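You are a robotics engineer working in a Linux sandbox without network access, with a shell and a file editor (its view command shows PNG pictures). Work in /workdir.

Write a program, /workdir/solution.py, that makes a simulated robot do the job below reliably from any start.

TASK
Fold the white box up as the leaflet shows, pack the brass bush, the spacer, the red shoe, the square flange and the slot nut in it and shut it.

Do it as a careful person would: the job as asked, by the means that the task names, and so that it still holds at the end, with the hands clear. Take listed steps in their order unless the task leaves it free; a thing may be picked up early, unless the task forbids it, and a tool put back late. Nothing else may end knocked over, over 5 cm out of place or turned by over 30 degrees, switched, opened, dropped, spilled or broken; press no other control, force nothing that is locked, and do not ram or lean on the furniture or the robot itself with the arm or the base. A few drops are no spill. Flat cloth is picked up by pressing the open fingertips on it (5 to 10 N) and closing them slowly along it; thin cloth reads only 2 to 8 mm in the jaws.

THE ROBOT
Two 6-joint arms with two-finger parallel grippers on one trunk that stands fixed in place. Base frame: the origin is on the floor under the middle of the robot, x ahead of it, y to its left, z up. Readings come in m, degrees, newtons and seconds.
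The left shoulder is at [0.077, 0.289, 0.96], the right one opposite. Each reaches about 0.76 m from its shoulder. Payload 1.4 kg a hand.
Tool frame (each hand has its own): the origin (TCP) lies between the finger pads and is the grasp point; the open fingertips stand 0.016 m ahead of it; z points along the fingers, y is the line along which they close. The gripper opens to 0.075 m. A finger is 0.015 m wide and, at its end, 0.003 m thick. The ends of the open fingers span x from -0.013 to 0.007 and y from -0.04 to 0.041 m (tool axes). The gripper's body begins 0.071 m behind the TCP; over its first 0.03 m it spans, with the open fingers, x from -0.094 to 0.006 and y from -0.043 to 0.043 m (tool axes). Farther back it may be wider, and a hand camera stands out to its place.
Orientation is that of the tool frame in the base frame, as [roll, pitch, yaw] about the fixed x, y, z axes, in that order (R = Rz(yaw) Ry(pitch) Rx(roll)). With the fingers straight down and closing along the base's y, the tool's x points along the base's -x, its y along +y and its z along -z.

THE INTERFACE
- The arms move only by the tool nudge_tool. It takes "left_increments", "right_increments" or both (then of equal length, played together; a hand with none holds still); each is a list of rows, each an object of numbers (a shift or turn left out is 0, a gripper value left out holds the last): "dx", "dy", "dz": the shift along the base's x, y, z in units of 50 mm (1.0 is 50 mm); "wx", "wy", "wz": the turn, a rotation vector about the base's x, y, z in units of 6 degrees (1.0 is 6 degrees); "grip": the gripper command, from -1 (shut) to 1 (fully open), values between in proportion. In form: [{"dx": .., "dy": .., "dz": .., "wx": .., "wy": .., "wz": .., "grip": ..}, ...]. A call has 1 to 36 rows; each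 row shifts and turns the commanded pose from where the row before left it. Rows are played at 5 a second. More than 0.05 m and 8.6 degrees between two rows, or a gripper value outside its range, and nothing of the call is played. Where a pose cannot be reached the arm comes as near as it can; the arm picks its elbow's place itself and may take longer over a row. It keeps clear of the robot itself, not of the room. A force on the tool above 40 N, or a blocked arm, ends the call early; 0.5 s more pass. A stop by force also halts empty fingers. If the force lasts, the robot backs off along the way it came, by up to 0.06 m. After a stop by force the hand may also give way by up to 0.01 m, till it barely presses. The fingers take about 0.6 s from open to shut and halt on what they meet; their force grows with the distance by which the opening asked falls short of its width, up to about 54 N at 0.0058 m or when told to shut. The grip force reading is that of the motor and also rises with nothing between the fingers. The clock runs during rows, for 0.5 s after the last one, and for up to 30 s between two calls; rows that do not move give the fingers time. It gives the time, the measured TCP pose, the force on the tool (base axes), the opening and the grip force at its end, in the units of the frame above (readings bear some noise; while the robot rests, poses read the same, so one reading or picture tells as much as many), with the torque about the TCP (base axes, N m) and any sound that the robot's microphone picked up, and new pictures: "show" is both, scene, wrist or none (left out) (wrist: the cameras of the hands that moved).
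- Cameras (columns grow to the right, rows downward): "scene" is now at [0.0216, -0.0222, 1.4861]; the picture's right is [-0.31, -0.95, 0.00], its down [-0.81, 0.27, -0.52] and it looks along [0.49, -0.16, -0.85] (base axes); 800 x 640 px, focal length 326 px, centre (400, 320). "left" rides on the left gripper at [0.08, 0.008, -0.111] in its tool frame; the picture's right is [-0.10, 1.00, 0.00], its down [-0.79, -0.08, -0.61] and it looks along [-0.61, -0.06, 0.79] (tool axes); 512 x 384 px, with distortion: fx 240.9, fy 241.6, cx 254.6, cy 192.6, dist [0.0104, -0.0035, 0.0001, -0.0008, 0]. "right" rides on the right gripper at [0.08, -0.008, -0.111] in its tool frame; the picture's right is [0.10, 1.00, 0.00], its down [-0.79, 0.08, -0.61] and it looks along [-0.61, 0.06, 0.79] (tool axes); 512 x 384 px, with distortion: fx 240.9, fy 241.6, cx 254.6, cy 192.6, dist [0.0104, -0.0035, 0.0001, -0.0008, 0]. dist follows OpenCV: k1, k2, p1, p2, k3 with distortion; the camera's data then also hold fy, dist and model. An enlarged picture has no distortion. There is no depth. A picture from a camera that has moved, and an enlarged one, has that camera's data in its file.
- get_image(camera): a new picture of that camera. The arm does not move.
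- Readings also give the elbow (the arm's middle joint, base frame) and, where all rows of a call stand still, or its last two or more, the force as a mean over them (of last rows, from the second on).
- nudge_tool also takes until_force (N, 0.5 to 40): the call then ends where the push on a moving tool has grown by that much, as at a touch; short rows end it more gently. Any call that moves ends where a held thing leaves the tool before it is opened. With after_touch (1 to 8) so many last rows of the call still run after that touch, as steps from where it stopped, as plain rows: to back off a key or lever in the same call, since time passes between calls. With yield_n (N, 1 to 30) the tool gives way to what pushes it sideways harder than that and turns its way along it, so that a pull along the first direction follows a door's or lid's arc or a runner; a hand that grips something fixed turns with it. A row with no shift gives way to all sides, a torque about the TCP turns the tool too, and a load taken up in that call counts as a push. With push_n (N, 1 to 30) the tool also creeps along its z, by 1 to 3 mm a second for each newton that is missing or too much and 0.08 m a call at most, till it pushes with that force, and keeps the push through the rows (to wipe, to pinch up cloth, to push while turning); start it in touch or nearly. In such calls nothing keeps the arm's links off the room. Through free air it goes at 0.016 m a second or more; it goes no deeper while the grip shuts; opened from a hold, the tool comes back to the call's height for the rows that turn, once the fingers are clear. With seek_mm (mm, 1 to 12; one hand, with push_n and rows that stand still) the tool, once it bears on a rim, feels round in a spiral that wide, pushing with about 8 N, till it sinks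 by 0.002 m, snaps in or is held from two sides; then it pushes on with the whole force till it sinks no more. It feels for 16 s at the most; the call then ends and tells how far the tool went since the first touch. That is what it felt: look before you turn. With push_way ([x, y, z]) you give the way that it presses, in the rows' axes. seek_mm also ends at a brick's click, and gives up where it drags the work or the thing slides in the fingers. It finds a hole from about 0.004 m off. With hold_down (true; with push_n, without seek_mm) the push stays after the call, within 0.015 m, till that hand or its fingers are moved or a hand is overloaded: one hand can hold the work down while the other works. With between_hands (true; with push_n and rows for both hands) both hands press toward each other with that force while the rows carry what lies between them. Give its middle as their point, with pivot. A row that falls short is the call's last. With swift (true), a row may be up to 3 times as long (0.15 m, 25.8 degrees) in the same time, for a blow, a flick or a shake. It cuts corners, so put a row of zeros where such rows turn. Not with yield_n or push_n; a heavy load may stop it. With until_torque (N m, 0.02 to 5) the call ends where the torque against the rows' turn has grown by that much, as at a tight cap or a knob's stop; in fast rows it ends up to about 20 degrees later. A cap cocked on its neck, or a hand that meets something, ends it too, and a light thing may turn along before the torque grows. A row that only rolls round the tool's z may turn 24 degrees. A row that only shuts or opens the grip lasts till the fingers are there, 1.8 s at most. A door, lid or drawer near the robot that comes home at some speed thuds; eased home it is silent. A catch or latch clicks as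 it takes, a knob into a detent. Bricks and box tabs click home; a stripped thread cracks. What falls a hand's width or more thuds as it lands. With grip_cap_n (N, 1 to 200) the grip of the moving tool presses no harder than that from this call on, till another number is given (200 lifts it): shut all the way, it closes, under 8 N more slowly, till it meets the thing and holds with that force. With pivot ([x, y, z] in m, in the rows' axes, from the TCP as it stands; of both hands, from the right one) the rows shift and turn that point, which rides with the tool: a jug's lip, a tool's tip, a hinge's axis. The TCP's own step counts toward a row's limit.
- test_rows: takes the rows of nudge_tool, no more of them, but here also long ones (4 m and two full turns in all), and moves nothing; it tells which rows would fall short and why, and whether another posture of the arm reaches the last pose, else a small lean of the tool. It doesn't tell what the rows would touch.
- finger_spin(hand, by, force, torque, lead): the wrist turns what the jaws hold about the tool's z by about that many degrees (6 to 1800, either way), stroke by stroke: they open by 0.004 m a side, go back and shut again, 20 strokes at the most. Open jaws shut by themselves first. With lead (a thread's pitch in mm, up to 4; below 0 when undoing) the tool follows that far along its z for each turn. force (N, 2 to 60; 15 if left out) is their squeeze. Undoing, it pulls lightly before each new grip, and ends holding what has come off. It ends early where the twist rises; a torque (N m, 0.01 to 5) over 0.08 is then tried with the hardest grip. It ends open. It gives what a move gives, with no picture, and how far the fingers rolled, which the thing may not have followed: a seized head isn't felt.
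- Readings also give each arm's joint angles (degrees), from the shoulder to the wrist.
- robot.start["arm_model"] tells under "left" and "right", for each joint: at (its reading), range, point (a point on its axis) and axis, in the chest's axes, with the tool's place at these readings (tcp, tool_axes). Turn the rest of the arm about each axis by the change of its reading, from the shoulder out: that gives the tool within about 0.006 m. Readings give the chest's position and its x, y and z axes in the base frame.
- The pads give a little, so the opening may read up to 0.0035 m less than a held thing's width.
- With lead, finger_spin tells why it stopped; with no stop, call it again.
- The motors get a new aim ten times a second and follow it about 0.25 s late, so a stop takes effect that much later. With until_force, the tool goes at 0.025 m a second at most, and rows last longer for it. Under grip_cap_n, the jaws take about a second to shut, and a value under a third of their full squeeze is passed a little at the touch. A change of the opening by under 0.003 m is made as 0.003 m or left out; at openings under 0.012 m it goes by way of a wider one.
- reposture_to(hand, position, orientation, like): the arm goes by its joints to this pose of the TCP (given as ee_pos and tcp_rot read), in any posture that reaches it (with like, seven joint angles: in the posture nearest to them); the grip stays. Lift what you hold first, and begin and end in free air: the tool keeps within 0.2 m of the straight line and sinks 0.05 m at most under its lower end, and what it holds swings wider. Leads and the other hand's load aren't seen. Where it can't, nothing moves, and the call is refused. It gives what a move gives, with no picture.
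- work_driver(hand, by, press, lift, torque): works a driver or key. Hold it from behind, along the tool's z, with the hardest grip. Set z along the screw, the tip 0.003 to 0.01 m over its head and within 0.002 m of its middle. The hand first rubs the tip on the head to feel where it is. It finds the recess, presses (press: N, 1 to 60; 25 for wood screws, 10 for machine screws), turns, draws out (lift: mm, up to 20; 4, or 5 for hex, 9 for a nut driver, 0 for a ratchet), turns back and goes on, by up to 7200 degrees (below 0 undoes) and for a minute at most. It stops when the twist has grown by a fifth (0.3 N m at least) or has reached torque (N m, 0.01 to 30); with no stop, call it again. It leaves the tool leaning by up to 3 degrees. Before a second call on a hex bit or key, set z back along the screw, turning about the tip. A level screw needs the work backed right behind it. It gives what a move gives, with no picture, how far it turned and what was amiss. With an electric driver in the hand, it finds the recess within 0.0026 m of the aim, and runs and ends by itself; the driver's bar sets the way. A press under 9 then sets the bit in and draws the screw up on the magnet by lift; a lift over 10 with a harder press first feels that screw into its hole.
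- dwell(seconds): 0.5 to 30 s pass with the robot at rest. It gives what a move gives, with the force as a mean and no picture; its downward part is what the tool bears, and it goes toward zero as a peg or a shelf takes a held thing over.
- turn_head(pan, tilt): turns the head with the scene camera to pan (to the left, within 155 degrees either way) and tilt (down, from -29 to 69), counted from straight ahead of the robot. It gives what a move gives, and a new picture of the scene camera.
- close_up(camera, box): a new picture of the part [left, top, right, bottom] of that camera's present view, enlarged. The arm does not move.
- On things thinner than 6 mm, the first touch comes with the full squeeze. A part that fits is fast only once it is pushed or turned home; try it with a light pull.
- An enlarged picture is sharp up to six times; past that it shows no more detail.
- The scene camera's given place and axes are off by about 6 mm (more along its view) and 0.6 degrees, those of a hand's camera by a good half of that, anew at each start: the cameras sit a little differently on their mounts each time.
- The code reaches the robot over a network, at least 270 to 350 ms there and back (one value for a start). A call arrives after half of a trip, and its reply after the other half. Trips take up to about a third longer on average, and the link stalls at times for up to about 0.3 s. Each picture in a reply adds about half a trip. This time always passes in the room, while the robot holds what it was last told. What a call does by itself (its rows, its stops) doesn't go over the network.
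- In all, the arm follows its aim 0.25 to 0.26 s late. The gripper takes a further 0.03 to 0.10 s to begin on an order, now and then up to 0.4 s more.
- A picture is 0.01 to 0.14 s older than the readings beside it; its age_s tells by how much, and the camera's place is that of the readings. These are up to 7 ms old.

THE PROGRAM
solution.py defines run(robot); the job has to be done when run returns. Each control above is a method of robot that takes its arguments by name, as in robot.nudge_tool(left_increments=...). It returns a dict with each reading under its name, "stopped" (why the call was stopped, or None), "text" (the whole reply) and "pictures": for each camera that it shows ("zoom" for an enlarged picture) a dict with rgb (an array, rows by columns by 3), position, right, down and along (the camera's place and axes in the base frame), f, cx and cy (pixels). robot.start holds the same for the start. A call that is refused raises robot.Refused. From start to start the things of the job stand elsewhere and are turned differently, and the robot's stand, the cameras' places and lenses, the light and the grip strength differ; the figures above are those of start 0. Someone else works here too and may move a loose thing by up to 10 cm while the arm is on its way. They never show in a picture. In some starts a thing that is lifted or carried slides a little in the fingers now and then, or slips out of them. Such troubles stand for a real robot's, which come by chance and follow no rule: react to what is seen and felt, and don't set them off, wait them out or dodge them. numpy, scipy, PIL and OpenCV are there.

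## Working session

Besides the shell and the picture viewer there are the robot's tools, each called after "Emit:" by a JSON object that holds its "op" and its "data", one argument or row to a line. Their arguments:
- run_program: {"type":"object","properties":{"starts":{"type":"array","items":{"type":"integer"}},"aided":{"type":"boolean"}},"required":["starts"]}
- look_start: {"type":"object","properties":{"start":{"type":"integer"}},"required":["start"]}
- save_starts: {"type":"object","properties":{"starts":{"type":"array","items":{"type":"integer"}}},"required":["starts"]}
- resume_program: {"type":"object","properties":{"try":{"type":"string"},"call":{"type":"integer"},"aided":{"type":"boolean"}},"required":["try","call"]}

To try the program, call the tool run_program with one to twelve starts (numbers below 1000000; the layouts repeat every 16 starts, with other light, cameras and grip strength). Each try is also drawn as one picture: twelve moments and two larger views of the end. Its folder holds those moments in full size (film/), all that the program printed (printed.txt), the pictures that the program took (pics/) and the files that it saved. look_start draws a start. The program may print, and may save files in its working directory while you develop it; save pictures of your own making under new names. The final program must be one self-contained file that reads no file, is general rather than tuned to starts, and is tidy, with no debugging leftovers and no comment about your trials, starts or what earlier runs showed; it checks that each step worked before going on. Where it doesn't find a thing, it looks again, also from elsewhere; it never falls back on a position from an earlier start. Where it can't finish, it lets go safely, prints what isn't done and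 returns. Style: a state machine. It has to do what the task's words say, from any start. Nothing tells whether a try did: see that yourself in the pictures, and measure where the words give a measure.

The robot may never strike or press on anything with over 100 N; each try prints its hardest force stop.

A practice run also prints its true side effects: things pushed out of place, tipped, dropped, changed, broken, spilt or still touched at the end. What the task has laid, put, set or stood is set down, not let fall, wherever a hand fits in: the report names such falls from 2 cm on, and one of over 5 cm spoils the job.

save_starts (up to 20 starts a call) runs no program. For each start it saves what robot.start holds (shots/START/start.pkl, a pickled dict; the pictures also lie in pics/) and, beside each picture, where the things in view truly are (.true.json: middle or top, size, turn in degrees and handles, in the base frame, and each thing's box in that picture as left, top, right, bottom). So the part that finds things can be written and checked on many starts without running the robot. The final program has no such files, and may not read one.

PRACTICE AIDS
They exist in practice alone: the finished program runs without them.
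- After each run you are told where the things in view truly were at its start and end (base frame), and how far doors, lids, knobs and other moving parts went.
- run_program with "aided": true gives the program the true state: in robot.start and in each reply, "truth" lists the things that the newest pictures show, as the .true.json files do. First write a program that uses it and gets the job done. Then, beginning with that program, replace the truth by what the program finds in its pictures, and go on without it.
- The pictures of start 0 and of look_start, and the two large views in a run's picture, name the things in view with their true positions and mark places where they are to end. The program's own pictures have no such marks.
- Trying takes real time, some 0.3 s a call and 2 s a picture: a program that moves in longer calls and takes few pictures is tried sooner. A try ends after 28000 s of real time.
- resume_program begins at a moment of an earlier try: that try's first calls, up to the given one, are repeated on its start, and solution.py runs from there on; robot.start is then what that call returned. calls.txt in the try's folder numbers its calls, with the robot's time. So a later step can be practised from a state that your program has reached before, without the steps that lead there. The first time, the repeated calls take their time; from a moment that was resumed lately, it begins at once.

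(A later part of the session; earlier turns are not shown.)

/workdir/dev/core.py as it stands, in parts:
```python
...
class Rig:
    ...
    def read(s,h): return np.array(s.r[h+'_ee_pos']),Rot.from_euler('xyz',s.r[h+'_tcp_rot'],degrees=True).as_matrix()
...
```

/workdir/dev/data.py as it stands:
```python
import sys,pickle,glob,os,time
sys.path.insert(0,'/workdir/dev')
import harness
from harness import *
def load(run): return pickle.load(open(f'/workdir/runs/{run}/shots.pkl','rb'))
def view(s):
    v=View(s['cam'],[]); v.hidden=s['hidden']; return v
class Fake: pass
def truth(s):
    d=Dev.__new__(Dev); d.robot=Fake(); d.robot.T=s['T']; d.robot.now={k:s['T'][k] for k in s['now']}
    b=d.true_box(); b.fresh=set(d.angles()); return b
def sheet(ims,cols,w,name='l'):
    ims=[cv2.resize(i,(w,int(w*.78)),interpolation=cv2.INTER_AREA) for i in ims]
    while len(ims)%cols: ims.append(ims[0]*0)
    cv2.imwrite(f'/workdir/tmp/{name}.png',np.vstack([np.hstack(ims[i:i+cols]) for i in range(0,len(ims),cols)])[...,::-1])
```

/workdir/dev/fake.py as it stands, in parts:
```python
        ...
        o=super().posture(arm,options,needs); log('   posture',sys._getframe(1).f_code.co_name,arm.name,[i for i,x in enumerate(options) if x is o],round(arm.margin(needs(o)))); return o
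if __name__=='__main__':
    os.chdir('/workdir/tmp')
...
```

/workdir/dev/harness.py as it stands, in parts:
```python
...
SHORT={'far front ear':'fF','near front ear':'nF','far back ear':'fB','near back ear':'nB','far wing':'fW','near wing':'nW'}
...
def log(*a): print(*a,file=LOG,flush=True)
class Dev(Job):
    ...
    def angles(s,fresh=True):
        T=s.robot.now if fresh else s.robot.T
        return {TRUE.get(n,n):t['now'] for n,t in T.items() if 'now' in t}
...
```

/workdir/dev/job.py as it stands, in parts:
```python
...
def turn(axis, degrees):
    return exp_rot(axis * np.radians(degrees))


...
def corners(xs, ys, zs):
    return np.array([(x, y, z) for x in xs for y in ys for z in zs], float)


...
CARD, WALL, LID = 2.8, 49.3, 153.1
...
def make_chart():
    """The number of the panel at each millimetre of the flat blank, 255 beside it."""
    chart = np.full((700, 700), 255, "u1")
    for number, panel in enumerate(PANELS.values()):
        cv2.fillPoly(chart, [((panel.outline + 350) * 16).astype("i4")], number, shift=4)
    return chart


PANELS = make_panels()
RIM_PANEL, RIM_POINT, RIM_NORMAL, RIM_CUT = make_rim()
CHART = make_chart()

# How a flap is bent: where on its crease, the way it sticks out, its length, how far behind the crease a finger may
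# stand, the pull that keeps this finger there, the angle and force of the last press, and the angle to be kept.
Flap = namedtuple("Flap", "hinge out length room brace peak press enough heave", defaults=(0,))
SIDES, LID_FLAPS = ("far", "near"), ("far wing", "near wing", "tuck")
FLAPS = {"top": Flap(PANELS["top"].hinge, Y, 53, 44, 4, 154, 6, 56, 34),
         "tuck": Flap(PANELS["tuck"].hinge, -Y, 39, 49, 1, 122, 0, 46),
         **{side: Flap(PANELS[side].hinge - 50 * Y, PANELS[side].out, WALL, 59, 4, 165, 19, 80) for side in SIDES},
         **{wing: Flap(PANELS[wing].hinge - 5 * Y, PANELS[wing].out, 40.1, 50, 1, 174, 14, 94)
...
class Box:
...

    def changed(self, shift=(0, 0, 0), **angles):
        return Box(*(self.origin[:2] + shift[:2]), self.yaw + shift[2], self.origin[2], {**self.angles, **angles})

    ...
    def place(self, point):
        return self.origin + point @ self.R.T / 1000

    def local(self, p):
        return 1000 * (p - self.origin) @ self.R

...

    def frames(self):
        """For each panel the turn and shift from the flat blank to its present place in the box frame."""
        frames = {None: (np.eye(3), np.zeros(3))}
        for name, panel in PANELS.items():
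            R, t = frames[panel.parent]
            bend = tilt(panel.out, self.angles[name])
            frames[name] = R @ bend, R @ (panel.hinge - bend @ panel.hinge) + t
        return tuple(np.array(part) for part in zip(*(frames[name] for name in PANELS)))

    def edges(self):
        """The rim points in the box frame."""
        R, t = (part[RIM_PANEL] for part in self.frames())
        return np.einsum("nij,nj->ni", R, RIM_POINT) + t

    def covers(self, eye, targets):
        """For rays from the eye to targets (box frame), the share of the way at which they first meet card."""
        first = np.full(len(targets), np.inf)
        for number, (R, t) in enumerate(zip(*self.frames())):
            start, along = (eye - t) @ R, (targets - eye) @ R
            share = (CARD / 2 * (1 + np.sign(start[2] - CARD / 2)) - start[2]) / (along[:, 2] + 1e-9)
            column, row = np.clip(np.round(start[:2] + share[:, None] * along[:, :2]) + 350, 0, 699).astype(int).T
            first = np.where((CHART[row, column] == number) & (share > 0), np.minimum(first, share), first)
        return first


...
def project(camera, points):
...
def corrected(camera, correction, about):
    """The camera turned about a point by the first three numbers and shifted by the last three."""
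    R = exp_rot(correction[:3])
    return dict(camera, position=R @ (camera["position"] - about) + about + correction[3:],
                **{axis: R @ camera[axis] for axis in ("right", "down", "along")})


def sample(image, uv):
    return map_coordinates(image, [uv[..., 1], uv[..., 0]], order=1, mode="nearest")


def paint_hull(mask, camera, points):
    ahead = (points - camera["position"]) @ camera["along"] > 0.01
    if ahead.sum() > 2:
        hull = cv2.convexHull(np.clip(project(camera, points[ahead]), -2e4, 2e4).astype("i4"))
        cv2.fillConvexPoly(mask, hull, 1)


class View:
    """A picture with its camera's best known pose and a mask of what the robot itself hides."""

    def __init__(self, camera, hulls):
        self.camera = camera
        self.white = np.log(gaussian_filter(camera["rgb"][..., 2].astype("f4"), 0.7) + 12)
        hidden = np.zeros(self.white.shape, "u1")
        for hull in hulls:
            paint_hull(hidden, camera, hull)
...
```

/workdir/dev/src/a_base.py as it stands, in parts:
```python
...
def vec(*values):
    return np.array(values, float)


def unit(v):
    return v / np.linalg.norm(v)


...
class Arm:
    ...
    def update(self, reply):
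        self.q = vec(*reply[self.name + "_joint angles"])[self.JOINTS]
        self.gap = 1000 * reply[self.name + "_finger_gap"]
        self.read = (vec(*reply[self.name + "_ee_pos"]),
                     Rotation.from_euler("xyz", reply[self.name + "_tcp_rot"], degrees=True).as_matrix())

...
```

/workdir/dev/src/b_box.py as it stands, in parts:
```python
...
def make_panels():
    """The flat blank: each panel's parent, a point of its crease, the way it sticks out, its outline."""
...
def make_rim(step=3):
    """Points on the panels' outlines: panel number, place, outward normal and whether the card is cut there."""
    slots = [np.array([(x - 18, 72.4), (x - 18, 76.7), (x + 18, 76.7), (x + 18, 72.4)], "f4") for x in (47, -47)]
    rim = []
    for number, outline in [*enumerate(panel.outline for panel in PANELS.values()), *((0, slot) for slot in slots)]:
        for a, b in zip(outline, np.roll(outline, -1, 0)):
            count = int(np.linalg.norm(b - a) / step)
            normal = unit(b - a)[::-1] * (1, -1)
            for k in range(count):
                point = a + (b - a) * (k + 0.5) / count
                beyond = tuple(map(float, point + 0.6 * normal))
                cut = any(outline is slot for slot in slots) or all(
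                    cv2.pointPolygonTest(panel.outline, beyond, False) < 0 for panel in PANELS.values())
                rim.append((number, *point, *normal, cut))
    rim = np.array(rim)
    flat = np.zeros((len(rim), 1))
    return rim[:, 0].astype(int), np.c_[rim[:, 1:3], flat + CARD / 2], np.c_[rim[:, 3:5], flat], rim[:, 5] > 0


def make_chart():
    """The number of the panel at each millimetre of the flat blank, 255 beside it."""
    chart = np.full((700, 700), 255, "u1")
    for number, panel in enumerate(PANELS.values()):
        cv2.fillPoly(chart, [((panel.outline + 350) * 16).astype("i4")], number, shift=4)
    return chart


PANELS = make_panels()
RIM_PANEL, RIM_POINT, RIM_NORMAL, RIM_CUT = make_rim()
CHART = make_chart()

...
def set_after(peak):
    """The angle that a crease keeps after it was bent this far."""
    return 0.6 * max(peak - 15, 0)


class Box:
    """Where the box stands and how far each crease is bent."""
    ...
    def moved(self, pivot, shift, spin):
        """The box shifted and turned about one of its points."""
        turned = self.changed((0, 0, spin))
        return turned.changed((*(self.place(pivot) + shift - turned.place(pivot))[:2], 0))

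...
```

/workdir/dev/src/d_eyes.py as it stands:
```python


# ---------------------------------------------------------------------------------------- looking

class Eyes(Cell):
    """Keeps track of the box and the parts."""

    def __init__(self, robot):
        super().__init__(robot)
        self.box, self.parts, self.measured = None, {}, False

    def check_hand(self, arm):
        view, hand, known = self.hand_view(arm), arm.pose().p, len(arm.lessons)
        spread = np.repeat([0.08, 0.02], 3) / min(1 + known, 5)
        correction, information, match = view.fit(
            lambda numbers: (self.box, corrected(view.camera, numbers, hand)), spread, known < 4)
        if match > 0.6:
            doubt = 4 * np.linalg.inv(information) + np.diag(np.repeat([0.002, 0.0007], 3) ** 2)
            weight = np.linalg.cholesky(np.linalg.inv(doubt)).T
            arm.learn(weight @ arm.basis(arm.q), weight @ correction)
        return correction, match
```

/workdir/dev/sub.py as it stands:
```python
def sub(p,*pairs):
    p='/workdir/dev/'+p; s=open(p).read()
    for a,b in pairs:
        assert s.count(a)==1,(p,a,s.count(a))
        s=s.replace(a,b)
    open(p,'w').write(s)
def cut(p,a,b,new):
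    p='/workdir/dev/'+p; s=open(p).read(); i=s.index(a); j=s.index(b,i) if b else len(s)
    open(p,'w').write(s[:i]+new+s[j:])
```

View /workdir/tmp/l.png

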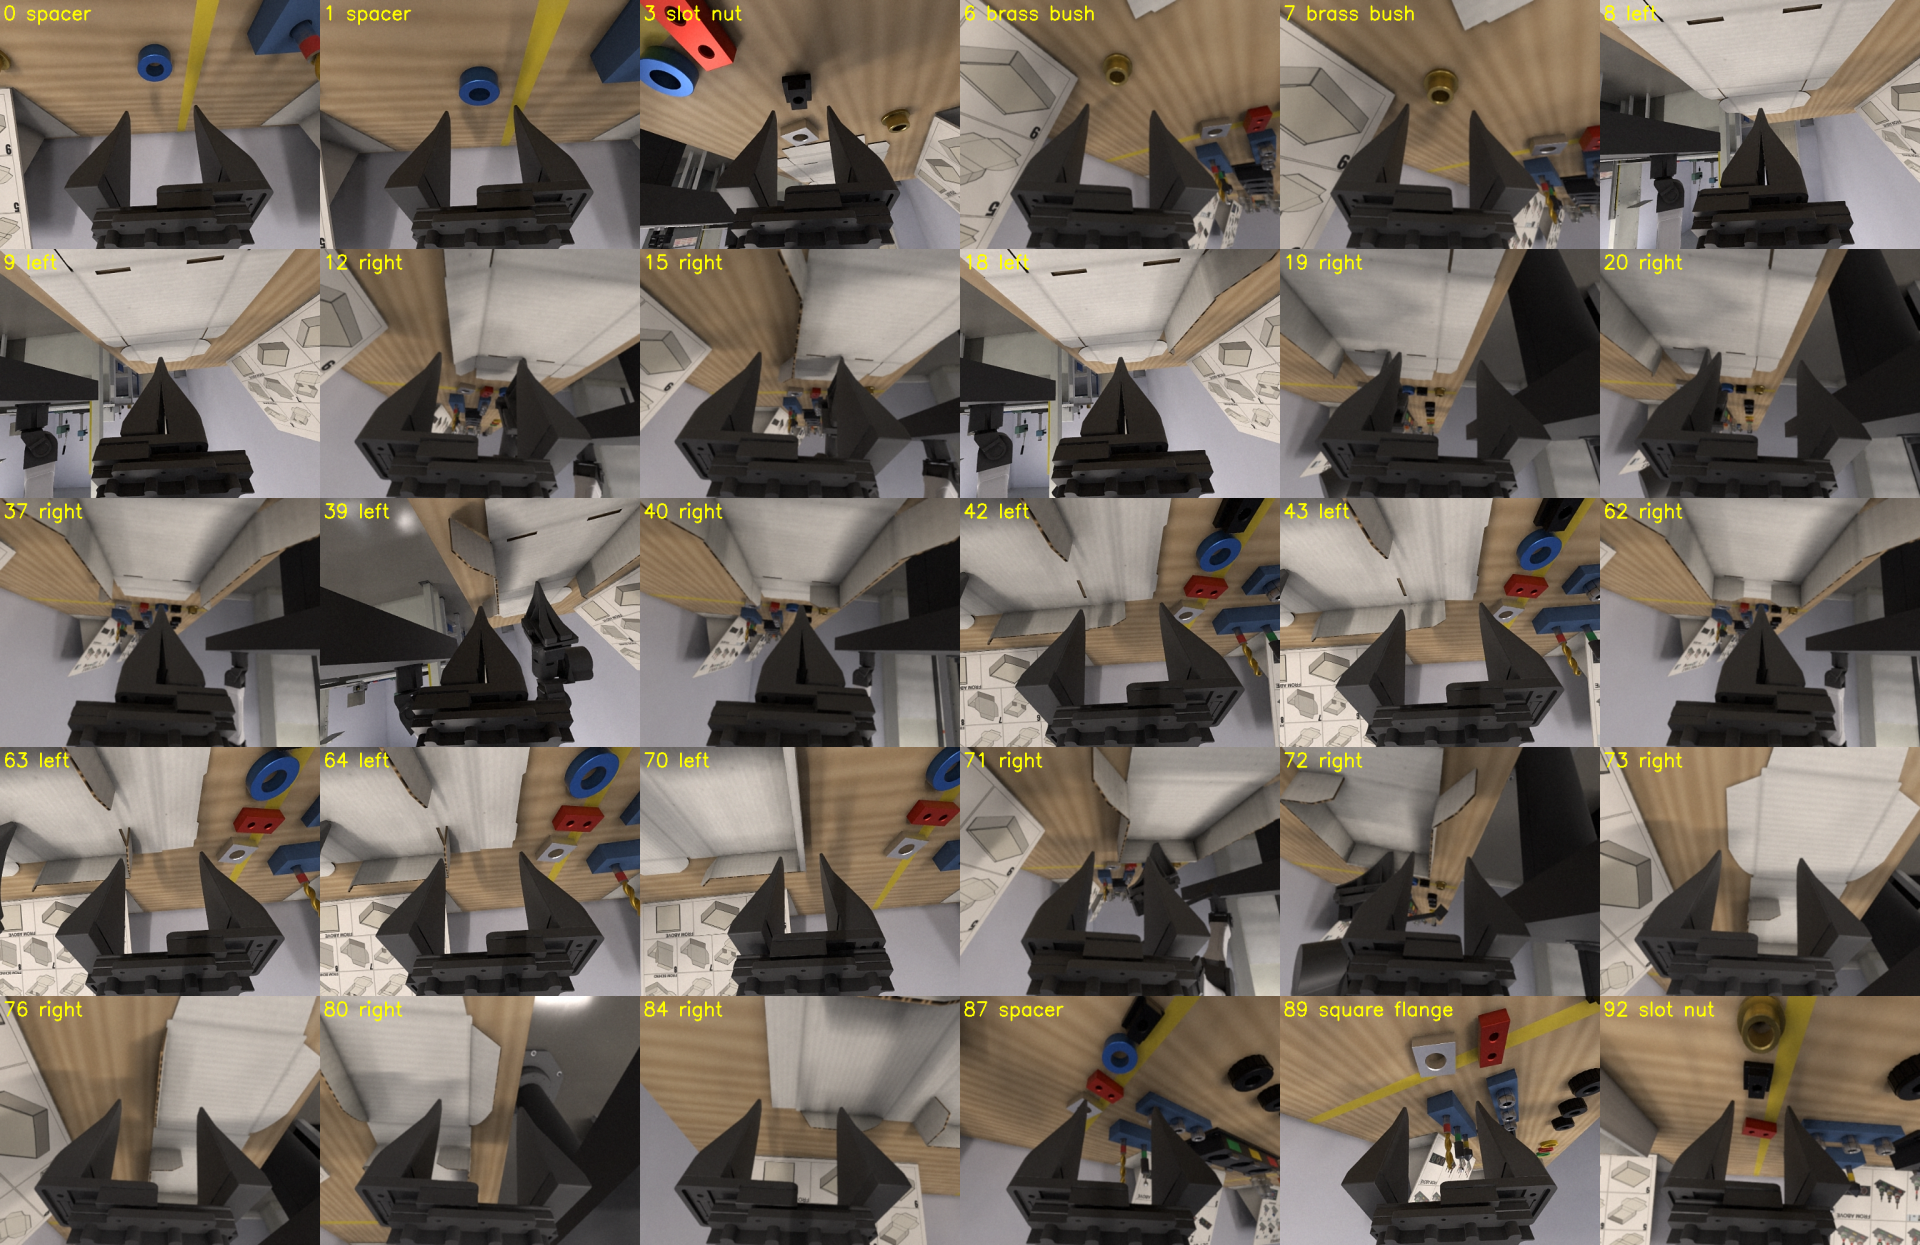

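```bash
cd /workdir/dev; cp src/c_vision.py c_vision_114.bak; cat > /tmp/p.py <<'E'
exec(open('/workdir/dev/sub.py').read())
cut('src/b_box.py','    def covers(self, eye, targets):','\n\n# ---','''    def covers(self, eye, targets):
        """For rays from the eye to targets (box frame), the share of the way at which they first meet card."""
        R, t = self.frames
        start, along = (eye - t)[:, None] @ R, (targets - eye) @ R
        share = (CARD / 2 * (1 + np.sign(start[..., 2] - CARD / 2)) - start[..., 2]) / (along[..., 2] + 1e-9)
        column, row = (np.clip(start[..., k] + share * along[..., k] + 350.5, 0, 699).astype(int) for k in (0, 1))
        return np.where((CHART[row, column] == np.arange(len(R))[:, None]) & (share > 0), share, np.inf).min(0)
''')
sub('src/b_box.py',("    def frames(self):","    @functools.cached_property\n    def frames(self):"),("for part in self.frames())","for part in self.frames)"),
("""    def changed(self, shift=(0, 0, 0), **angles):""","""    def changed(self, shift=(0, 0, 0), **angles):"""),
("CHART = make_chart()\n","""CHART = make_chart()


def hangs_on(name, hinge):
    return name == hinge or name is not None and hangs_on(PANELS[name].parent, hinge)


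CARRIED = np.array([[hangs_on(name, hinge) for hinge in PANELS] for name in PANELS])
"""))
cut('src/c_vision.py','def sample(image, uv):','def paint_hull','''def sample(image, uv):
    flat = uv.reshape(len(uv), -1, 2).astype("f4")
    return cv2.remap(image, flat, None, cv2.INTER_LINEAR, borderMode=cv2.BORDER_REPLICATE).reshape(
        uv.shape[:-1] + image.shape[2:])


''')
cut('src/c_vision.py','class View:',None,'''# Points of the box's rim as a picture shows them: their numbers and places in the base frame, the nearest edge's
# place and normal in the picture, and how clear that edge is (0 to 1).
Edges = namedtuple("Edges", "chosen points uv normal clear")

# A box and a correction of the camera that match a picture, the correction's covariance, and the edges found.
Fit = namedtuple("Fit", "box correction doubt edges")

# The creases that are searched together, with the angles that they can have.
CREASES = [{side: np.arange(0, 112, 2.5)} for side in SIDES] + [
    {"back": np.arange(0, 94, 3), "lid": np.arange(0, 96, 4)},
    {"front": np.arange(0, 94, 5), "top": np.arange(0, 95, 6), "inner": np.arange(0, 100, 24)},
    *({name: np.arange(-60, 115, 3)} for name in PANELS if "ear" in name),
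    *({name: np.arange(0, 115, 2.5)} for name in LID_FLAPS)]


def merit(edges):
    return np.sum(edges.clear - 0.4)


class View:
    """A picture with its camera's best known pose and a mask of what the robot itself hides."""

    def __init__(self, camera, hulls):
        self.camera = camera
        self.tone = np.log(cv2.GaussianBlur(camera["rgb"].astype("f4"), (0, 0), 0.7) + 12)
        self.white = (1 + CHROMA) * self.tone[..., 2] - CHROMA * self.tone[..., 0]
        hidden = np.zeros(self.white.shape, "u1")
        for hull in hulls:
            paint_hull(hidden, camera, hull)
        self.hidden = cv2.dilate(hidden, np.ones((15, 15), "u1"))
        self.hidden[:4] = self.hidden[-4:] = self.hidden[:, :4] = self.hidden[:, -4:] = 1

    def shows(self, uv):
        return sample(self.hidden, uv) == 0

    def outline(self, box, camera, stride=1):
        """The rim points at which white card should be seen to end: numbers, places, outward and face normals."""
        chosen, eye = np.arange(0, len(RIM_PANEL), stride), box.local(camera["position"])
        R, t = (part[RIM_PANEL[chosen]] for part in box.frames)
        points, outward = (np.einsum("nij,nj->ni", R, flat[chosen]) for flat in (RIM_POINT, RIM_NORMAL))
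        sight = eye - points - t
        distance, facing = np.linalg.norm(sight, axis=1), (sight * R[:, :, 2]).sum(1)
        face = R[:, :, 2] * np.sign(facing)[:, None]
        points += t + face * CARD / 2
        in_view = (1 - box.covers(eye, points)) * distance < 4
        cut_shows = RIM_CUT[chosen] & ((sight * outward).sum(1) > 0.35 * distance)
        seen = in_view & (np.abs(facing) > 0.12 * distance) & (cut_shows | np.isinf(box.covers(eye, points + 4 * outward)))
        return chosen[seen], box.place(points[seen]), outward[seen] @ box.R.T, face[seen] @ box.R.T

    def edges(self, box, camera, reach, stride=1):
        """Looks for an edge within reach (pixels) of each point of the outline."""
        chosen, points, outward, face = self.outline(box, camera, stride)
        uv, along, beyond = (project(camera, points + step / 1000) for step in (0, np.cross(face, outward), outward))
        normal = (along - uv)[:, ::-1] * (1, -1)
        normal *= np.sign(((beyond - uv) * normal).sum(1, keepdims=True)) / (np.linalg.norm(normal, axis=1, keepdims=True) + 1e-9)
        offsets = np.arange(-reach - 1.5, reach + 1.51, 0.5)
        profile = sample(self.white, uv[:, None] + offsets[:, None] * normal[:, None])
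        drop, offsets = profile[:, :-4] - profile[:, 4:], offsets[3:-3]
        before, peak, after = drop[:, :-2], drop[:, 1:-1], drop[:, 2:]
        clear = np.clip((peak - 0.04) / CLEAR, 0, 1) * (peak >= np.maximum(before, after)) * np.exp(-(offsets / reach) ** 2)
        best = np.arange(len(uv)), np.argmax(clear, 1)
        bulge = np.minimum(before[best] - 2 * peak[best] + after[best], -1e-6)
        offset = offsets[best[1]] + 0.25 * np.clip((before[best] - after[best]) / bulge, -2, 2)
        seen = self.shows(uv)
        return Edges(chosen[seen], points[seen], (uv + offset[:, None] * normal)[seen], normal[seen], clear[best][seen])

    def slide(self, box, xs, ys, spins, band):
        """The box at the best of these shifts and turns, judged by the contrast across a band (m) along its outline."""
        _, points, outward, _ = self.outline(box, self.camera, 5)
        shifts, best = corners(xs, ys, [0]), []
        for spin in spins:
            inner, outer = (project(self.camera, (points + side * outward - box.origin) @ turn(Z, spin).T
                                    + box.origin + shifts[:, None]) for side in (-band, band))
            step = np.clip(sample(self.white, inner) - sample(self.white, outer), -0.3, 0.3)
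            scores = ((step - 0.08) * (self.shows(inner) & self.shows(outer))).sum(1)
            best.append((scores.max(), *shifts[scores.argmax(), :2], spin))
        return box.changed(max(best)[1:])

    def fit(self, box, about, spread, bend, reaches=(8, 6, 4, 3, 2, 2)):
        """Fits a correction of the camera about a point, and the creases' angles; spread and bend are their priors."""
        scale = np.r_[spread, 0, np.full(len(PANELS) - 1, bend)]
        numbers, first = np.zeros(len(scale)), box
        for reach in reaches:
            camera = corrected(self.camera, (numbers * scale)[:6], about)
            edges, (R, t) = self.edges(box, camera, reach), box.frames
            uv, *moved = (((project(camera, edges.points + step) - edges.uv) * edges.normal).sum(1) for step in (0, *1e-4 * np.eye(3)))
            slope = (np.transpose(moved) - uv[:, None]) / 1e-4
            hinges = box.place(np.einsum("nij,nj->ni", R, [panel.hinge for panel in PANELS.values()]) + t)
            axes = np.einsum("nij,nj->ni", R, [np.cross(panel.out, Z) for panel in PANELS.values()]) @ box.R.T
            swing = (np.cross(axes, edges.points[:, None] - hinges) * slope[:, None]).sum(2) * CARRIED[RIM_PANEL[edges.chosen]]
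            J = np.c_[np.cross(slope, edges.points - about), -slope, np.radians(swing)] * scale
            misses = uv - J @ numbers
            for _ in range(4):
                weight = (edges.clear > 0.1) / (1 + ((misses + J @ numbers) * 4 / reach) ** 2)
                covariance = np.linalg.inv(J.T * weight @ J + np.eye(len(scale)))
                numbers = -covariance @ (J.T * weight @ misses)
            box = first.changed(**{name: first.angles[name] + change for name, change in zip(PANELS, (numbers * scale)[6:])})
        correction = (numbers * scale)[:6]
        return Fit(box, correction, covariance[:6, :6] * np.outer(spread, spread),
                   self.edges(box, corrected(self.camera, correction, about), 2))

    def follow(self, box, about, spread):
        """Fits a box that stands about right, searching anew each crease whose flap is not seen where it should be."""
        fit = self.fit(box, about, spread, 4)
        for creases in CREASES:
            own = np.isin(RIM_PANEL[fit.edges.chosen], [list(PANELS).index(name) for name in creases])
            if own.sum() > 8 and np.mean(fit.edges.clear[own] > 0.3) > GOOD:
                continue
            camera = corrected(self.camera, fit.correction, about)
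            options = [fit.box.changed(**dict(zip(creases, angles))) for angles in itertools.product(*creases.values())]
            other = self.fit(max(options, key=lambda option: merit(self.edges(option, camera, 5, 2))), about, spread, 4)
            if merit(other.edges) > merit(fit.edges) + 3:
                fit = other
        return fit


CHROMA, CLEAR, GOOD = 0.7, 0.2, 0.8
''')
E
python3 /tmp/p.py; grep -n "angles.update\|angles\[.*\] = " src/*.py
cat > t1.py <<'E'
from data import *
import job
def draw(v,box,cam=None,reach=2):
    im=v.camera['rgb'].copy(); k=2 if im.shape[1]<600 else 1; cam=cam or v.camera
    e=v.edges(box,cam,reach); im=cv2.resize(im,None,fx=k,fy=k)
    for p,c in zip(project(cam,e.points),e.clear): cv2.circle(im,tuple(int(x) for x in ((p+.5)*k-.5)*8),10,(0,255,0) if c>.3 else (255,0,0),-1,cv2.LINE_AA,3)
    return im
if __name__=='__main__':
    S=[s for r in ('094_start1','100_start1','108_start1','114_start1','081_start12','082_start12') for s in load(r) if s['kind']=='scene']
    ims=[]
    for i in (12,19,21,25,42,43):
        s=S[i]; v=view(s); b=truth(s); t=time.time()
        b2=v.slide(b,np.arange(-.02,.021,.004),np.arange(-.02,.021,.004),[0],.004); t1=time.time()
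        f=v.fit(b2,b.origin,np.repeat([.02,.01],3),3); t2=time.time()
        print(i,np.degrees(f.correction[:3]),f.correction[3:]*1000,(b2.origin-b.origin)*1000,{SHORT.get(n,n):round(f.box.angles[n]-b.angles[n]) for n in PANELS if abs(f.box.angles[n]-b.angles[n])>1.5},round(np.mean(f.edges.clear>.3),2),round(t1-t,2),round(t2-t1,2))
        ims.append(draw(v,f.box,corrected(v.camera,f.correction,b.origin))[60:560,100:740])
    sheet(ims,3,640)
E
python3 t1.py
```

```text
src/e_job.py:235:        self.box.angles[name] = set_after(peak)
src/f_job.py:120:        self.box.angles.update(front=12, top=68, inner=8)
src/f_job.py:144:        self.box.angles["front"] = 20
src/f_job.py:178:        self.box.angles.update({"front": 90, "top": 86, "inner": 94, "far": 89, "near": 89,
src/f_job.py:227:        self.box.angles.update({"back": 90, "lid": 61, "far back ear": 90, "near back ear": 90})
src/f_job.py:246:        self.box.angles.update(back=22, lid=4)
src/f_job.py:272:        self.box.angles.update(back=88, lid=92, tuck=88)
12 [ 0.7 -0.2  0.5] [ 2.7 -3.  -9.2] [ -4. -16.   0.] {'tuck': 3} 0.99 0.0 0.03
19 [ 0.8 -0.2  0.6] [ 2.8 -2.1 -8.1] [ -4. -16.   0.] {'front': 2, 'tuck': 3} 0.96 0.0 0.03
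21 [ 0.8 -0.5  0.7] [ 3.5 -2.7 -9.5] [ -4. -16.   0.] {'tuck': 3} 0.91 0.0 0.03
25 [ 0.5 -0.3 -0.2] [ 3.5 -2.5 -9.3] [ -4. -16.   0.] {} 0.88 0.0 0.04
42 [ 0.3  0.4 -0. ] [ 2.2  0.9 -8.9] [ 0. -4.  0.] {} 0.8 0.0 0.03
43 [ 0.6 -0.4 -0.1] [ 2.3 -2.2 -4.8] [ 0. -8.  0.] {'far': -3} 0.47 0.0 0.03
```

View /workdir/tmp/l.png

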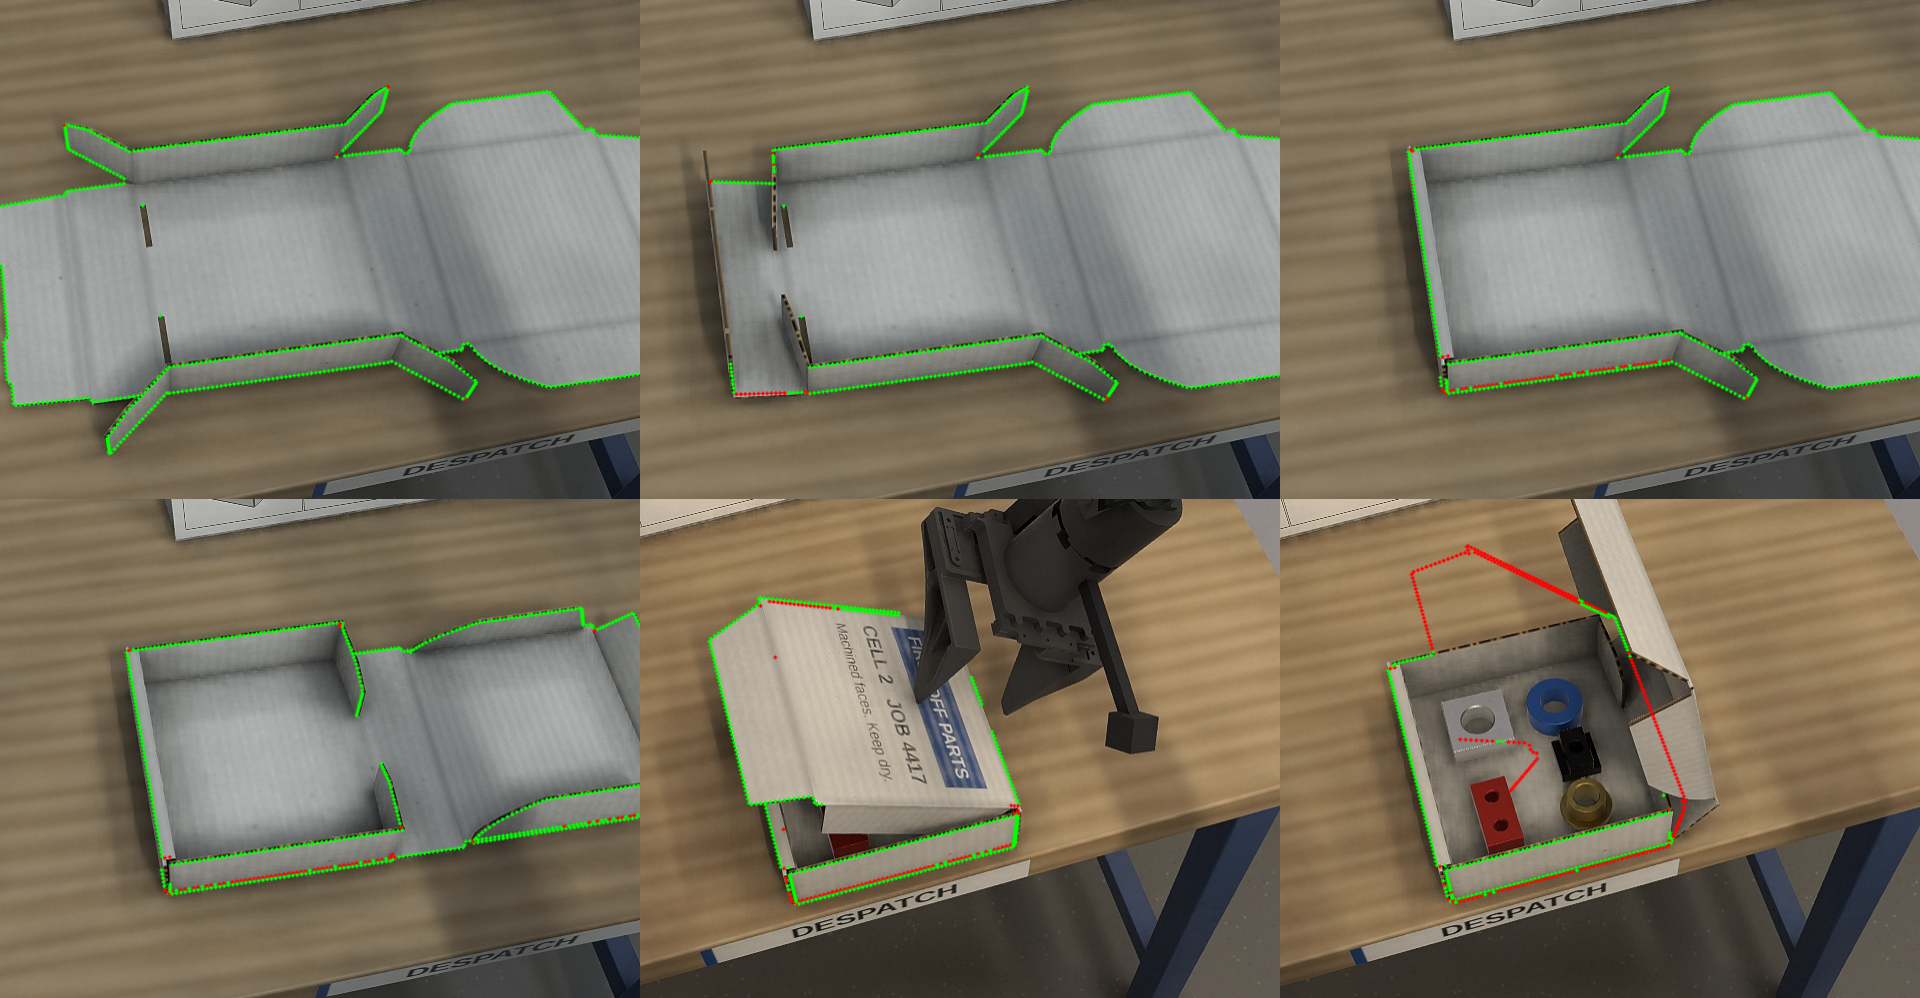

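```bash
cd /workdir/dev; cat > /tmp/p.py <<'E'
exec(open('/workdir/dev/sub.py').read())
sub('src/b_box.py',("""    slots = [np.array([(x - 18, 72.4), (x - 18, 76.7), (x + 18, 76.7), (x + 18, 72.4)], "f4") for x in (47, -47)]
""",""),("for slot in slots)]","for slot in SLOTS)]"),("for slot in slots) or all(","for slot in SLOTS) or all("),
("""    for number, panel in enumerate(PANELS.values()):
        cv2.fillPoly(chart, [((panel.outline + 350) * 16).astype("i4")], number, shift=4)
""","""    for number, outline in [*enumerate(panel.outline for panel in PANELS.values()), *((255, slot) for slot in SLOTS)]:
        cv2.fillPoly(chart, [((outline + 350) * 16).astype("i4")], number, shift=4)
"""),
("PANELS = make_panels()\n","""PANELS = make_panels()
SLOTS = [np.array([(x - 18, 72.4), (x - 18, 76.7), (x + 18, 76.7), (x + 18, 72.4)], "f4") for x in (47, -47)]
"""))
sub('src/a_base.py',("    return v / np.linalg.norm(v)\n","    return v / (np.linalg.norm(v, axis=-1, keepdims=True) + 1e-12)\n\n\ndef dot(a, b):\n    return (a * b).sum(-1, keepdims=True)\n"))
sub('src/e_job.py',("self.box.angles[name] = set_after(peak)","self.expect(**{name: set_after(peak)})"))
sub('src/f_job.py',("self.box.angles.update(front=12, top=68, inner=8)","self.expect(front=12, top=68, inner=8)"),('self.box.angles["front"] = 20','self.expect(front=20)'),
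('''self.box.angles.update({"front": 90, "top": 86, "inner": 94, "far": 89, "near": 89,
                                "far front ear": 90, "near front ear": 90})''','''self.expect(front=90, top=85, inner=94, far=90, near=90, **{side + " front ear": 90 for side in SIDES})'''),
('self.box.angles.update({"back": 90, "lid": 61, "far back ear": 90, "near back ear": 90})','self.expect(back=90, lid=61, **{side + " back ear": 90 for side in SIDES})'),
("self.box.angles.update(back=22, lid=4)","self.expect(back=18, lid=6)"),("self.box.angles.update(back=88, lid=92, tuck=88)","self.expect(back=88, lid=92, tuck=88)"))
sub('src/d_eyes.py',("    def check_hand","    def expect(self, **angles):\n        self.box = self.box.changed(**angles)\n\n    def check_hand"))
cut('src/c_vision.py','    def outline(self','        offsets = np.arange','''    def outline(self, box, camera, stride=1):
        """Where white card should be seen to end: rim numbers, places, and directions away from the white and along it.

        A cut edge that faces the camera is a brown band, which may have white on either side.
        """
        chosen, eye = np.arange(0, len(RIM_PANEL), stride), box.local(camera["position"])
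        R, t = (part[RIM_PANEL[chosen]] for part in box.frames)
        middle, outward = (np.einsum("nij,nj->ni", R, flat[chosen]) for flat in (RIM_POINT, RIM_NORMAL))
        sight, cut = unit(eye - middle - t), RIM_CUT[chosen, None]
        face = R[:, :, 2] * np.sign(dot(sight, R[:, :, 2]))
        along = np.cross(face, outward)
        away = unit(np.cross(along, sight))
        front, back = (middle + t + CARD / 2 * side for side in (np.where(cut, face, away), -face))
        in_view = (1 - box.covers(eye, front)) * np.linalg.norm(eye - front, axis=1) < 1.8
        band = cut[:, 0] & (dot(sight, outward)[:, 0] > 0.3)
        inside, beyond = (np.isfinite(box.covers(eye, place)) for place in (front - 1.5 * away, middle + t + 3 * away))
        first, second = in_view & inside & (band | ~beyond), in_view & band & beyond
        chosen, points, away, along = (np.concatenate([a[first], b[second]]) for a, b in (
            (chosen, chosen), (front, back), (away, -away), (along, along)))
        return chosen, box.place(points), away @ box.R.T, along @ box.R.T

    def edges(self, box, camera, reach, stride=1):
        """Looks for an edge within reach (pixels) of each point of the outline."""
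        chosen, points, *directions = self.outline(box, camera, stride)
        uv, away, along = (project(camera, points + step / 1000) for step in (0, *directions))
        normal = unit(along - uv)[:, ::-1] * (1, -1)
        normal *= np.sign(dot(away - uv, normal))
''')
sub('src/c_vision.py',("\n\nCHROMA, CLEAR","""
    def track(self, box, about, spread, reach):
        \"\"\"The box as this picture shows it, within reach (m) of where it was, and the share of its outline that matches.\"\"\"
        steps = np.linspace(-reach, reach, 15)
        starts = box, self.slide(box, steps, steps, np.linspace(-1, 1, 9) * (4 + 150 * reach), reach / 12 + 0.002)
        start = max(starts, key=lambda start: merit(self.fit(start, about, spread, 4).edges))
        fit = self.follow(start, about, spread)
        found = fit.box.moved(fit.box.local(about), -fit.correction[3:], -np.degrees(fit.correction[2]))
        return found, np.sum(fit.edges.clear > 0.3) / (len(fit.edges.clear) + 15)


CHROMA, CLEAR"""))
E
python3 /tmp/p.py
cat > t2.py <<'E'
from t1 import *
RUNS={'073_start12':0,'075_start12':0,'076_start12':0,'078_start12':0,'081_start12':0,'082_start12':0,'083_start0':0,'093_start0':0,'083_start7':0,'087_start7':0,'094_start1':0,'096_start1':0,'100_start1':0,'102_start1':0,'108_start1':0,'114_start1':0,'094_start8':0,'094_start6':0}
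def cases():
    cal={}
    for r in RUNS:
        st=r.split('_')[1]; prev=None
        for s in load(r):
            if s['kind'] not in('scene','left','right'): continue
            v=view(s); b=truth(s)
            if s['kind']=='scene':
                c=v.camera['position']
                if st not in cal:
                    f=v.fit(b,c,np.repeat([.012,.008],3),.1,(14,12,8,6,4,3,2,2)); cal[st]=f.correction
                v.camera=corrected(v.camera,cal[st],c)
            if s['box'] is None: continue
            o,y,a=s['box']; prior=Box(o[0],o[1],y,.74,a)
            key=(np.round(b.origin,3).tolist(),{k:round(x) for k,x in b.angles.items()},s['kind'])
            if key==prev: continue
            prev=key
            yield r,s,v,prior,b
def work(s,v,prior):
    if s['kind']=='scene': return prior.origin,vec(.002,.002,.04,.008,.008,.001),.03
    c=v.camera; tip=c['position']+np.c_[c['right'],c['down'],c['along']]@vec(0,-.015,.149)
    return vec(tip[0],tip[1],.74),vec(.012,.012,.04,.008,.008,.002),.024
def sig(b): a=dict(b.angles); a['top']+=a.pop('inner'); return a
def one(c):
    r,s,v,prior,b=c; about,spread,reach=work(s,v,prior)
    if np.linalg.norm(prior.origin-b.origin)>reach*.9 or abs(prior.yaw-b.yaw)>8: reach=.11
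    t=time.time(); e,m=v.track(prior,about,spread,reach); t=time.time()-t
    p=b.local(about); d=(e.place(p)-about)@b.R*1000; A,B=sig(e),sig(b)
    return r,s['n'],s['kind'],d[:2],e.yaw-b.yaw,{SHORT.get(n,n):(round(sig(prior)[n]),round(B[n]),round(A[n])) for n in A if n in b.fresh and abs(A[n]-B[n])>TOL},m,t,e
TOL=5
if __name__=='__main__':
    import multiprocessing as mp
    cv2.setNumThreads(1); C=list(cases())
    def g(i): return one(C[i])
    with mp.Pool(2) as P: R=P.map(g,range(len(C)))
    pickle.dump(R,open('/tmp/R.pkl','wb'))
    for k in('scene','left','right'):
        Q=[x for x in R if x[2]==k]; D=np.array([np.r_[x[3],x[4]] for x in Q])
        print(k,len(Q),'med',np.median(abs(D),0),'p90',np.percentile(abs(D),90,axis=0),'max',abs(D).max(0),'angle errs',sum(bool(x[5]) for x in Q),'match',np.percentile([x[6] for x in Q],[0,5,50]).round(2).tolist(),'t',np.percentile([x[7] for x in Q],[50,100]))
    if len(sys.argv)>1:
      for i,x in enumerate(R):
        if x[5] or abs(x[3]).max()>6 or x[6]<.55: print(i,x[0],x[1],x[2],x[3],round(x[4],1),x[5],round(x[6],2))
E
export OMP_NUM_THREADS=1 OPENBLAS_NUM_THREADS=1; time python3 t2.py | cut -c1-170
```

```text
multiprocessing.pool.RemoteTraceback: 
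"""
Traceback (most recent call last):
  File "/workdir/dev/t2.py", line 36, in g
    def g(i): return one(C[i])
                     ~~~^^^^^^
  File "/workdir/dev/t2.py", line 29, in one
    t=time.time(); e,m=v.track(prior,about,spread,reach); t=time.time()-t
                       ~~~~~~~^^^^^^^^^^^^^^^^^^^^^^^^^^
  File "/workdir/dev/job.py", line 626, in track
    fit = self.follow(start, about, spread)
  File "/workdir/dev/job.py", line 616, in follow
    other = self.fit(max(options, key=lambda option: merit(self.edges(option, camera, 5, 2))), about, spread, 4)
                     ~~~^^^^^^^^^^^^^^^^^^^^^^^^^^^^^^^^^^^^^^^^^^^^^^^^^^^^^^^^^^^^^^^^^^^^^
  File "/workdir/dev/job.py", line 616, in <lambda>
    other = self.fit(max(options, key=lambda option: merit(self.edges(option, camera, 5, 2))), about, spread, 4)
                                                           ~~~~~~~~~~^^^^^^^^^^^^^^^^^^^^^^
  File "/workdir/dev/job.py", line 562, in edges
    profile = sample(self.white, uv[:, None] + offsets[:, None] * normal[:, None])
  File "/workdir/dev/job.py", line 487, in sample
    flat = uv.reshape(len(uv), -1, 2).astype("f4")
           ~~~~~~~~~~^^^^^^^^^^^^^^^^
ValueError: cannot reshape array of size 0 into shape (0,newaxis,2)
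"""

The above exception was the direct cause of the following exception:

Traceback (most recent call last):
  File "/workdir/dev/t2.py", line 37, in <module>
    with mp.Pool(2) as P: R=P.map(g,range(len(C)))
                            ~~~~~^^^^^^^^^^^^^^^^^
ValueError: cannot reshape array of size 0 into shape (0,newaxis,2)

real	7m11.463s
user	12m35.355s
sys	0m2.993s
```

```bash
cd /workdir/dev; cat > /tmp/p.py <<'E'
exec(open('/workdir/dev/sub.py').read())
cut('src/c_vision.py','def sample(image, uv):','def paint_hull','''def sample(image, uv):
    return map_coordinates(image, [uv[..., 1], uv[..., 0]], order=1, mode="nearest")


''')
cut('src/c_vision.py','# The creases that are searched','def merit','''# For each flap the angles that are tried when it is not seen where it should be.
BENDS = {**{side: [{side: angle} for angle in np.arange(0, 112, 2.5)] for side in SIDES},
         "back": [{"back": back, "lid": lid} for back in range(0, 94, 3) for lid in range(0, 96, 4) if lid < back + 20],
         "top": [{"front": front, "top": min(0.9 * slope, 60 + slope / 7), "inner": slope - min(0.9 * slope, 60 + slope / 7)}
                 for front in range(0, 94, 5) for slope in range(0, 181, 5) if slope < 125 + front],
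         **{name: [{name: angle} for angle in range(-60, 115, 3)] for name in PANELS if "ear" in name},
         **{name: [{name: angle} for angle in np.arange(0, 115, 2.5)] for name in LID_FLAPS}}


''')
sub('src/c_vision.py',("def follow(self, box, about, spread):","def follow(self, box, about, spread, flaps):"),
("for creases in CREASES:","for bends in map(BENDS.get, flaps):"),("for name in creases])","for name in bends[0]])"),
("[fit.box.changed(**dict(zip(creases, angles))) for angles in itertools.product(*creases.values())]","[fit.box.changed(**angles) for angles in bends]"),
("def track(self, box, about, spread, reach):","def track(self, box, about, spread, reach, flaps):"),("self.follow(start, about, spread)","self.follow(start, about, spread, flaps)"))
sub('t2.py',("e,m=v.track(prior,about,spread,reach)","e,m=v.track(prior,about,spread,reach,flaps)"),
("    t=time.time();","""    A,B=sig(prior),sig(b); flaps=list(BENDS) if s['kind']=='scene' else [n for n in BENDS if n in b.fresh and abs(A[n]-B[n])>3]
    if s['kind']!='scene': flaps+=[f'{n} {e} ear' for n in SIDES if n in flaps for e in('front','back') if f'{n} {e} ear' not in flaps]
    t=time.time();"""))
E
python3 /tmp/p.py; export OMP_NUM_THREADS=1 OPENBLAS_NUM_THREADS=1; time python3 t2.py 1 | cut -c1-150 | head -90
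```

```text
scene 108 med [0.7 0.5 0.3] p90 [1.4 1.1 0.7] max [673.   36.7  50.2] angle errs 6 match [0.19, 0.87, 0.96] t [0.4 7.9]
left 125 med [0.6 1.  0.2] p90 [1.9 2.7 0.5] max [10.9  5.4  1.5] angle errs 4 match [0.52, 0.76, 0.9] t [0.2 2.3]
right 184 med [0.7 1.2 0.2] p90 [2.8 2.5 0.4] max [15.9 14.3  5.8] angle errs 31 match [0.5, 0.82, 0.91] t [0.2 1.7]
24 075_start12 174 right [ 5.9 -5. ] -0.1 {'far': (22, 80, 91), 'fF': (0, -11, 91), 'fB': (0, -11, -34)} 0.84
27 075_start12 195 right [-0.2 -2.1] 0.3 {'near': (7, 24, 18)} 0.91
58 076_start12 312 right [ 0.1 -1.8] -0.2 {'front': (90, 90, 84)} 0.91
65 076_start12 371 right [ 2.7 -0.8] 0.4 {'far': (91, 91, 85)} 0.9
66 076_start12 383 right [ 2.4 -2.6] -0.1 {'fW': (68, 99, 85)} 0.9
77 076_start12 445 scene [ 1.9 -1.6] 0.4 {'tuck': (1, 1, 6)} 0.91
82 078_start12 352 right [ 2.1 -3. ] -0.4 {'fW': (66, 98, 85)} 0.88
94 081_start12 407 right [3.6 2.5] 0.3 {'tuck': (8, 34, 20)} 0.88
101 081_start12 530 scene [1.1 0.1] 0.4 {'top': (181, 179, 188)} 0.89
102 081_start12 541 scene [ 1.1 -0.3] 0.4 {'lid': (92, 50, 97), 'tuck': (88, 40, 88)} 0.79
105 083_start0 83 scene [ -1.9 -30.7] -0.6 {'fW': (0, 0, 102), 'nB': (0, 0, 37)} 0.36
114 083_start0 164 right [ 0.8 -1.1] -0.3 {'fB': (0, 0, 39)} 0.95
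115 083_start0 171 right [ 3.1 -2.7] -0.1 {'far': (17, 82, 90), 'fF': (0, -20, 8), 'fB': (0, -20, -6)} 0.77
118 083_start0 193 right [-1.7 -3.2] -0.2 {'near': (15, 87, 93), 'nF': (0, -40, 7), 'nB': (0, -40, -45)} 0.77
157 093_start0 267 right [-0.4  0. ] -0.0 {'fF': (81, 81, -63)} 0.77
168 093_start0 340 right [-0.2 -2.1] -0.3 {'fW': (83, 100, 85)} 0.91
172 093_start0 359 right [ 1.5 -0.6] 0.5 {'nW': (0, 25, 19)} 0.91
177 093_start0 384 right [0.2 1.7] -0.2 {'tuck': (0, 24, 3)} 0.84
240 087_start7 243 right [-0.5 -1.4] 0.1 {'near': (9, 25, 19)} 0.94
243 087_start7 264 right [ 4.  -6.1] 1.6 {'nB': (-10, -40, -7)} 0.84
245 094_start1 83 scene [  1.2 -36.7] 0.7 {} 0.36
265 096_start1 134 right [-0.3 -1.4] -0.3 {'far': (0, 18, 10)} 0.94
271 096_start1 189 right [ 0.  -1.1] -0.1 {'near': (0, 20, 12)} 0.94
280 096_start1 254 left [-10.9   3. ] 1.5 {} 0.52
282 096_start1 267 left [ 0.3 -0.8] 0.2 {'nF': (82, 4, -60)} 0.94
293 100_start1 134 right [-0.8 -3. ] -0.3 {'far': (0, 18, 8)} 0.94
296 100_start1 158 right [ 0.6 -1.5] 0.3 {'near': (0, 18, 11)} 0.93
325 100_start1 339 right [ 0.2 -1.6] -0.3 {'fF': (82, 80, -16)} 0.84
327 100_start1 349 left [-0.6 -3.6] 0.0 {'top': (41, 78, 71)} 0.84
332 100_start1 370 right [-0.6  1.1] -0.2 {'fF': (80, 80, -15)} 0.8
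334 100_start1 384 scene [-673.    -1.2] -50.2 {'front': (90, 82, 90), 'top': (180, 124, 180), 'far': (89, 92, 110), 'near': (89, 92, 77)} 0.19
345 102_start1 276 left [ 0.9 -3.3] -0.1 {'top': (15, 82, 75)} 0.85
354 102_start1 319 left [ 1.3 -1.3] -0.1 {'front': (26, 26, 19), 'top': (82, 66, 72)} 0.89
374 114_start1 377 right [-1.8 -2.5] -0.5 {'fW': (84, 99, 85)} 0.88
380 114_start1 416 right [ 1.5 -2.6] 0.5 {'nW': (81, 98, 87)} 0.86
383 114_start1 429 right [0.6 0.9] 0.4 {'tuck': (0, 21, 2)} 0.83
396 094_start8 90 right [ 1.  -1.4] -0.7 {'far': (7, 30, 7), 'fF': (0, 0, 5)} 0.91
398 094_start8 104 right [ 4.8 -2.3] 0.1 {'fF': (-1, -1, 11)} 0.91
399 094_start8 111 right [-2.9  3.1] -0.3 {'far': (72, 84, 78)} 0.87
400 094_start8 118 right [15.9 14.3] 5.8 {} 0.5
403 094_start8 145 scene [26.1  4.5] -5.8 {'tuck': (1, 1, 10)} 0.27
409 094_start8 179 right [-0.9 -1.9] 0.2 {'near': (1, 23, 9), 'nF': (1, 1, 7)} 0.88
411 094_start8 193 right [ 3.4 -6.3] 1.2 {'near': (55, 80, 58), 'nF': (0, -21, -6), 'nB': (0, -21, 2)} 0.72
412 094_start8 200 right [-0.4 -2.8] -0.0 {'near': (80, 90, 85)} 0.82
real	1m58.308s
user	3m25.351s
sys	0m3.055s
```

```bash
cd /workdir/dev; cat > t3.py <<'E'
from t2 import *
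C=list(cases()); R=pickle.load(open('/tmp/R.pkl','rb')); ims=[]
for i in map(int,sys.argv[2:]):
    r,s,v,prior,b=C[i]; about,spread,_=work(s,v,prior)
    f=v.fit(R[i][-1] if sys.argv[1]=='e' else b,about,spread,.2 if sys.argv[1]=='e' else 1.); im=draw(v,f.box,corrected(v.camera,f.correction,about))
    if s['kind']!='scene': im=im[:560,150:870]
    im=im.copy(); cv2.putText(im,f'{i} {merit(f.edges):.0f}',(5,40),0,1.2,(255,255,0),2); ims.append(im)
sheet(ims,4,480)
E
python3 t3.py e 24 66 374 380 177 383 265 396 411 105 334 403
```

```text
(no output)
```

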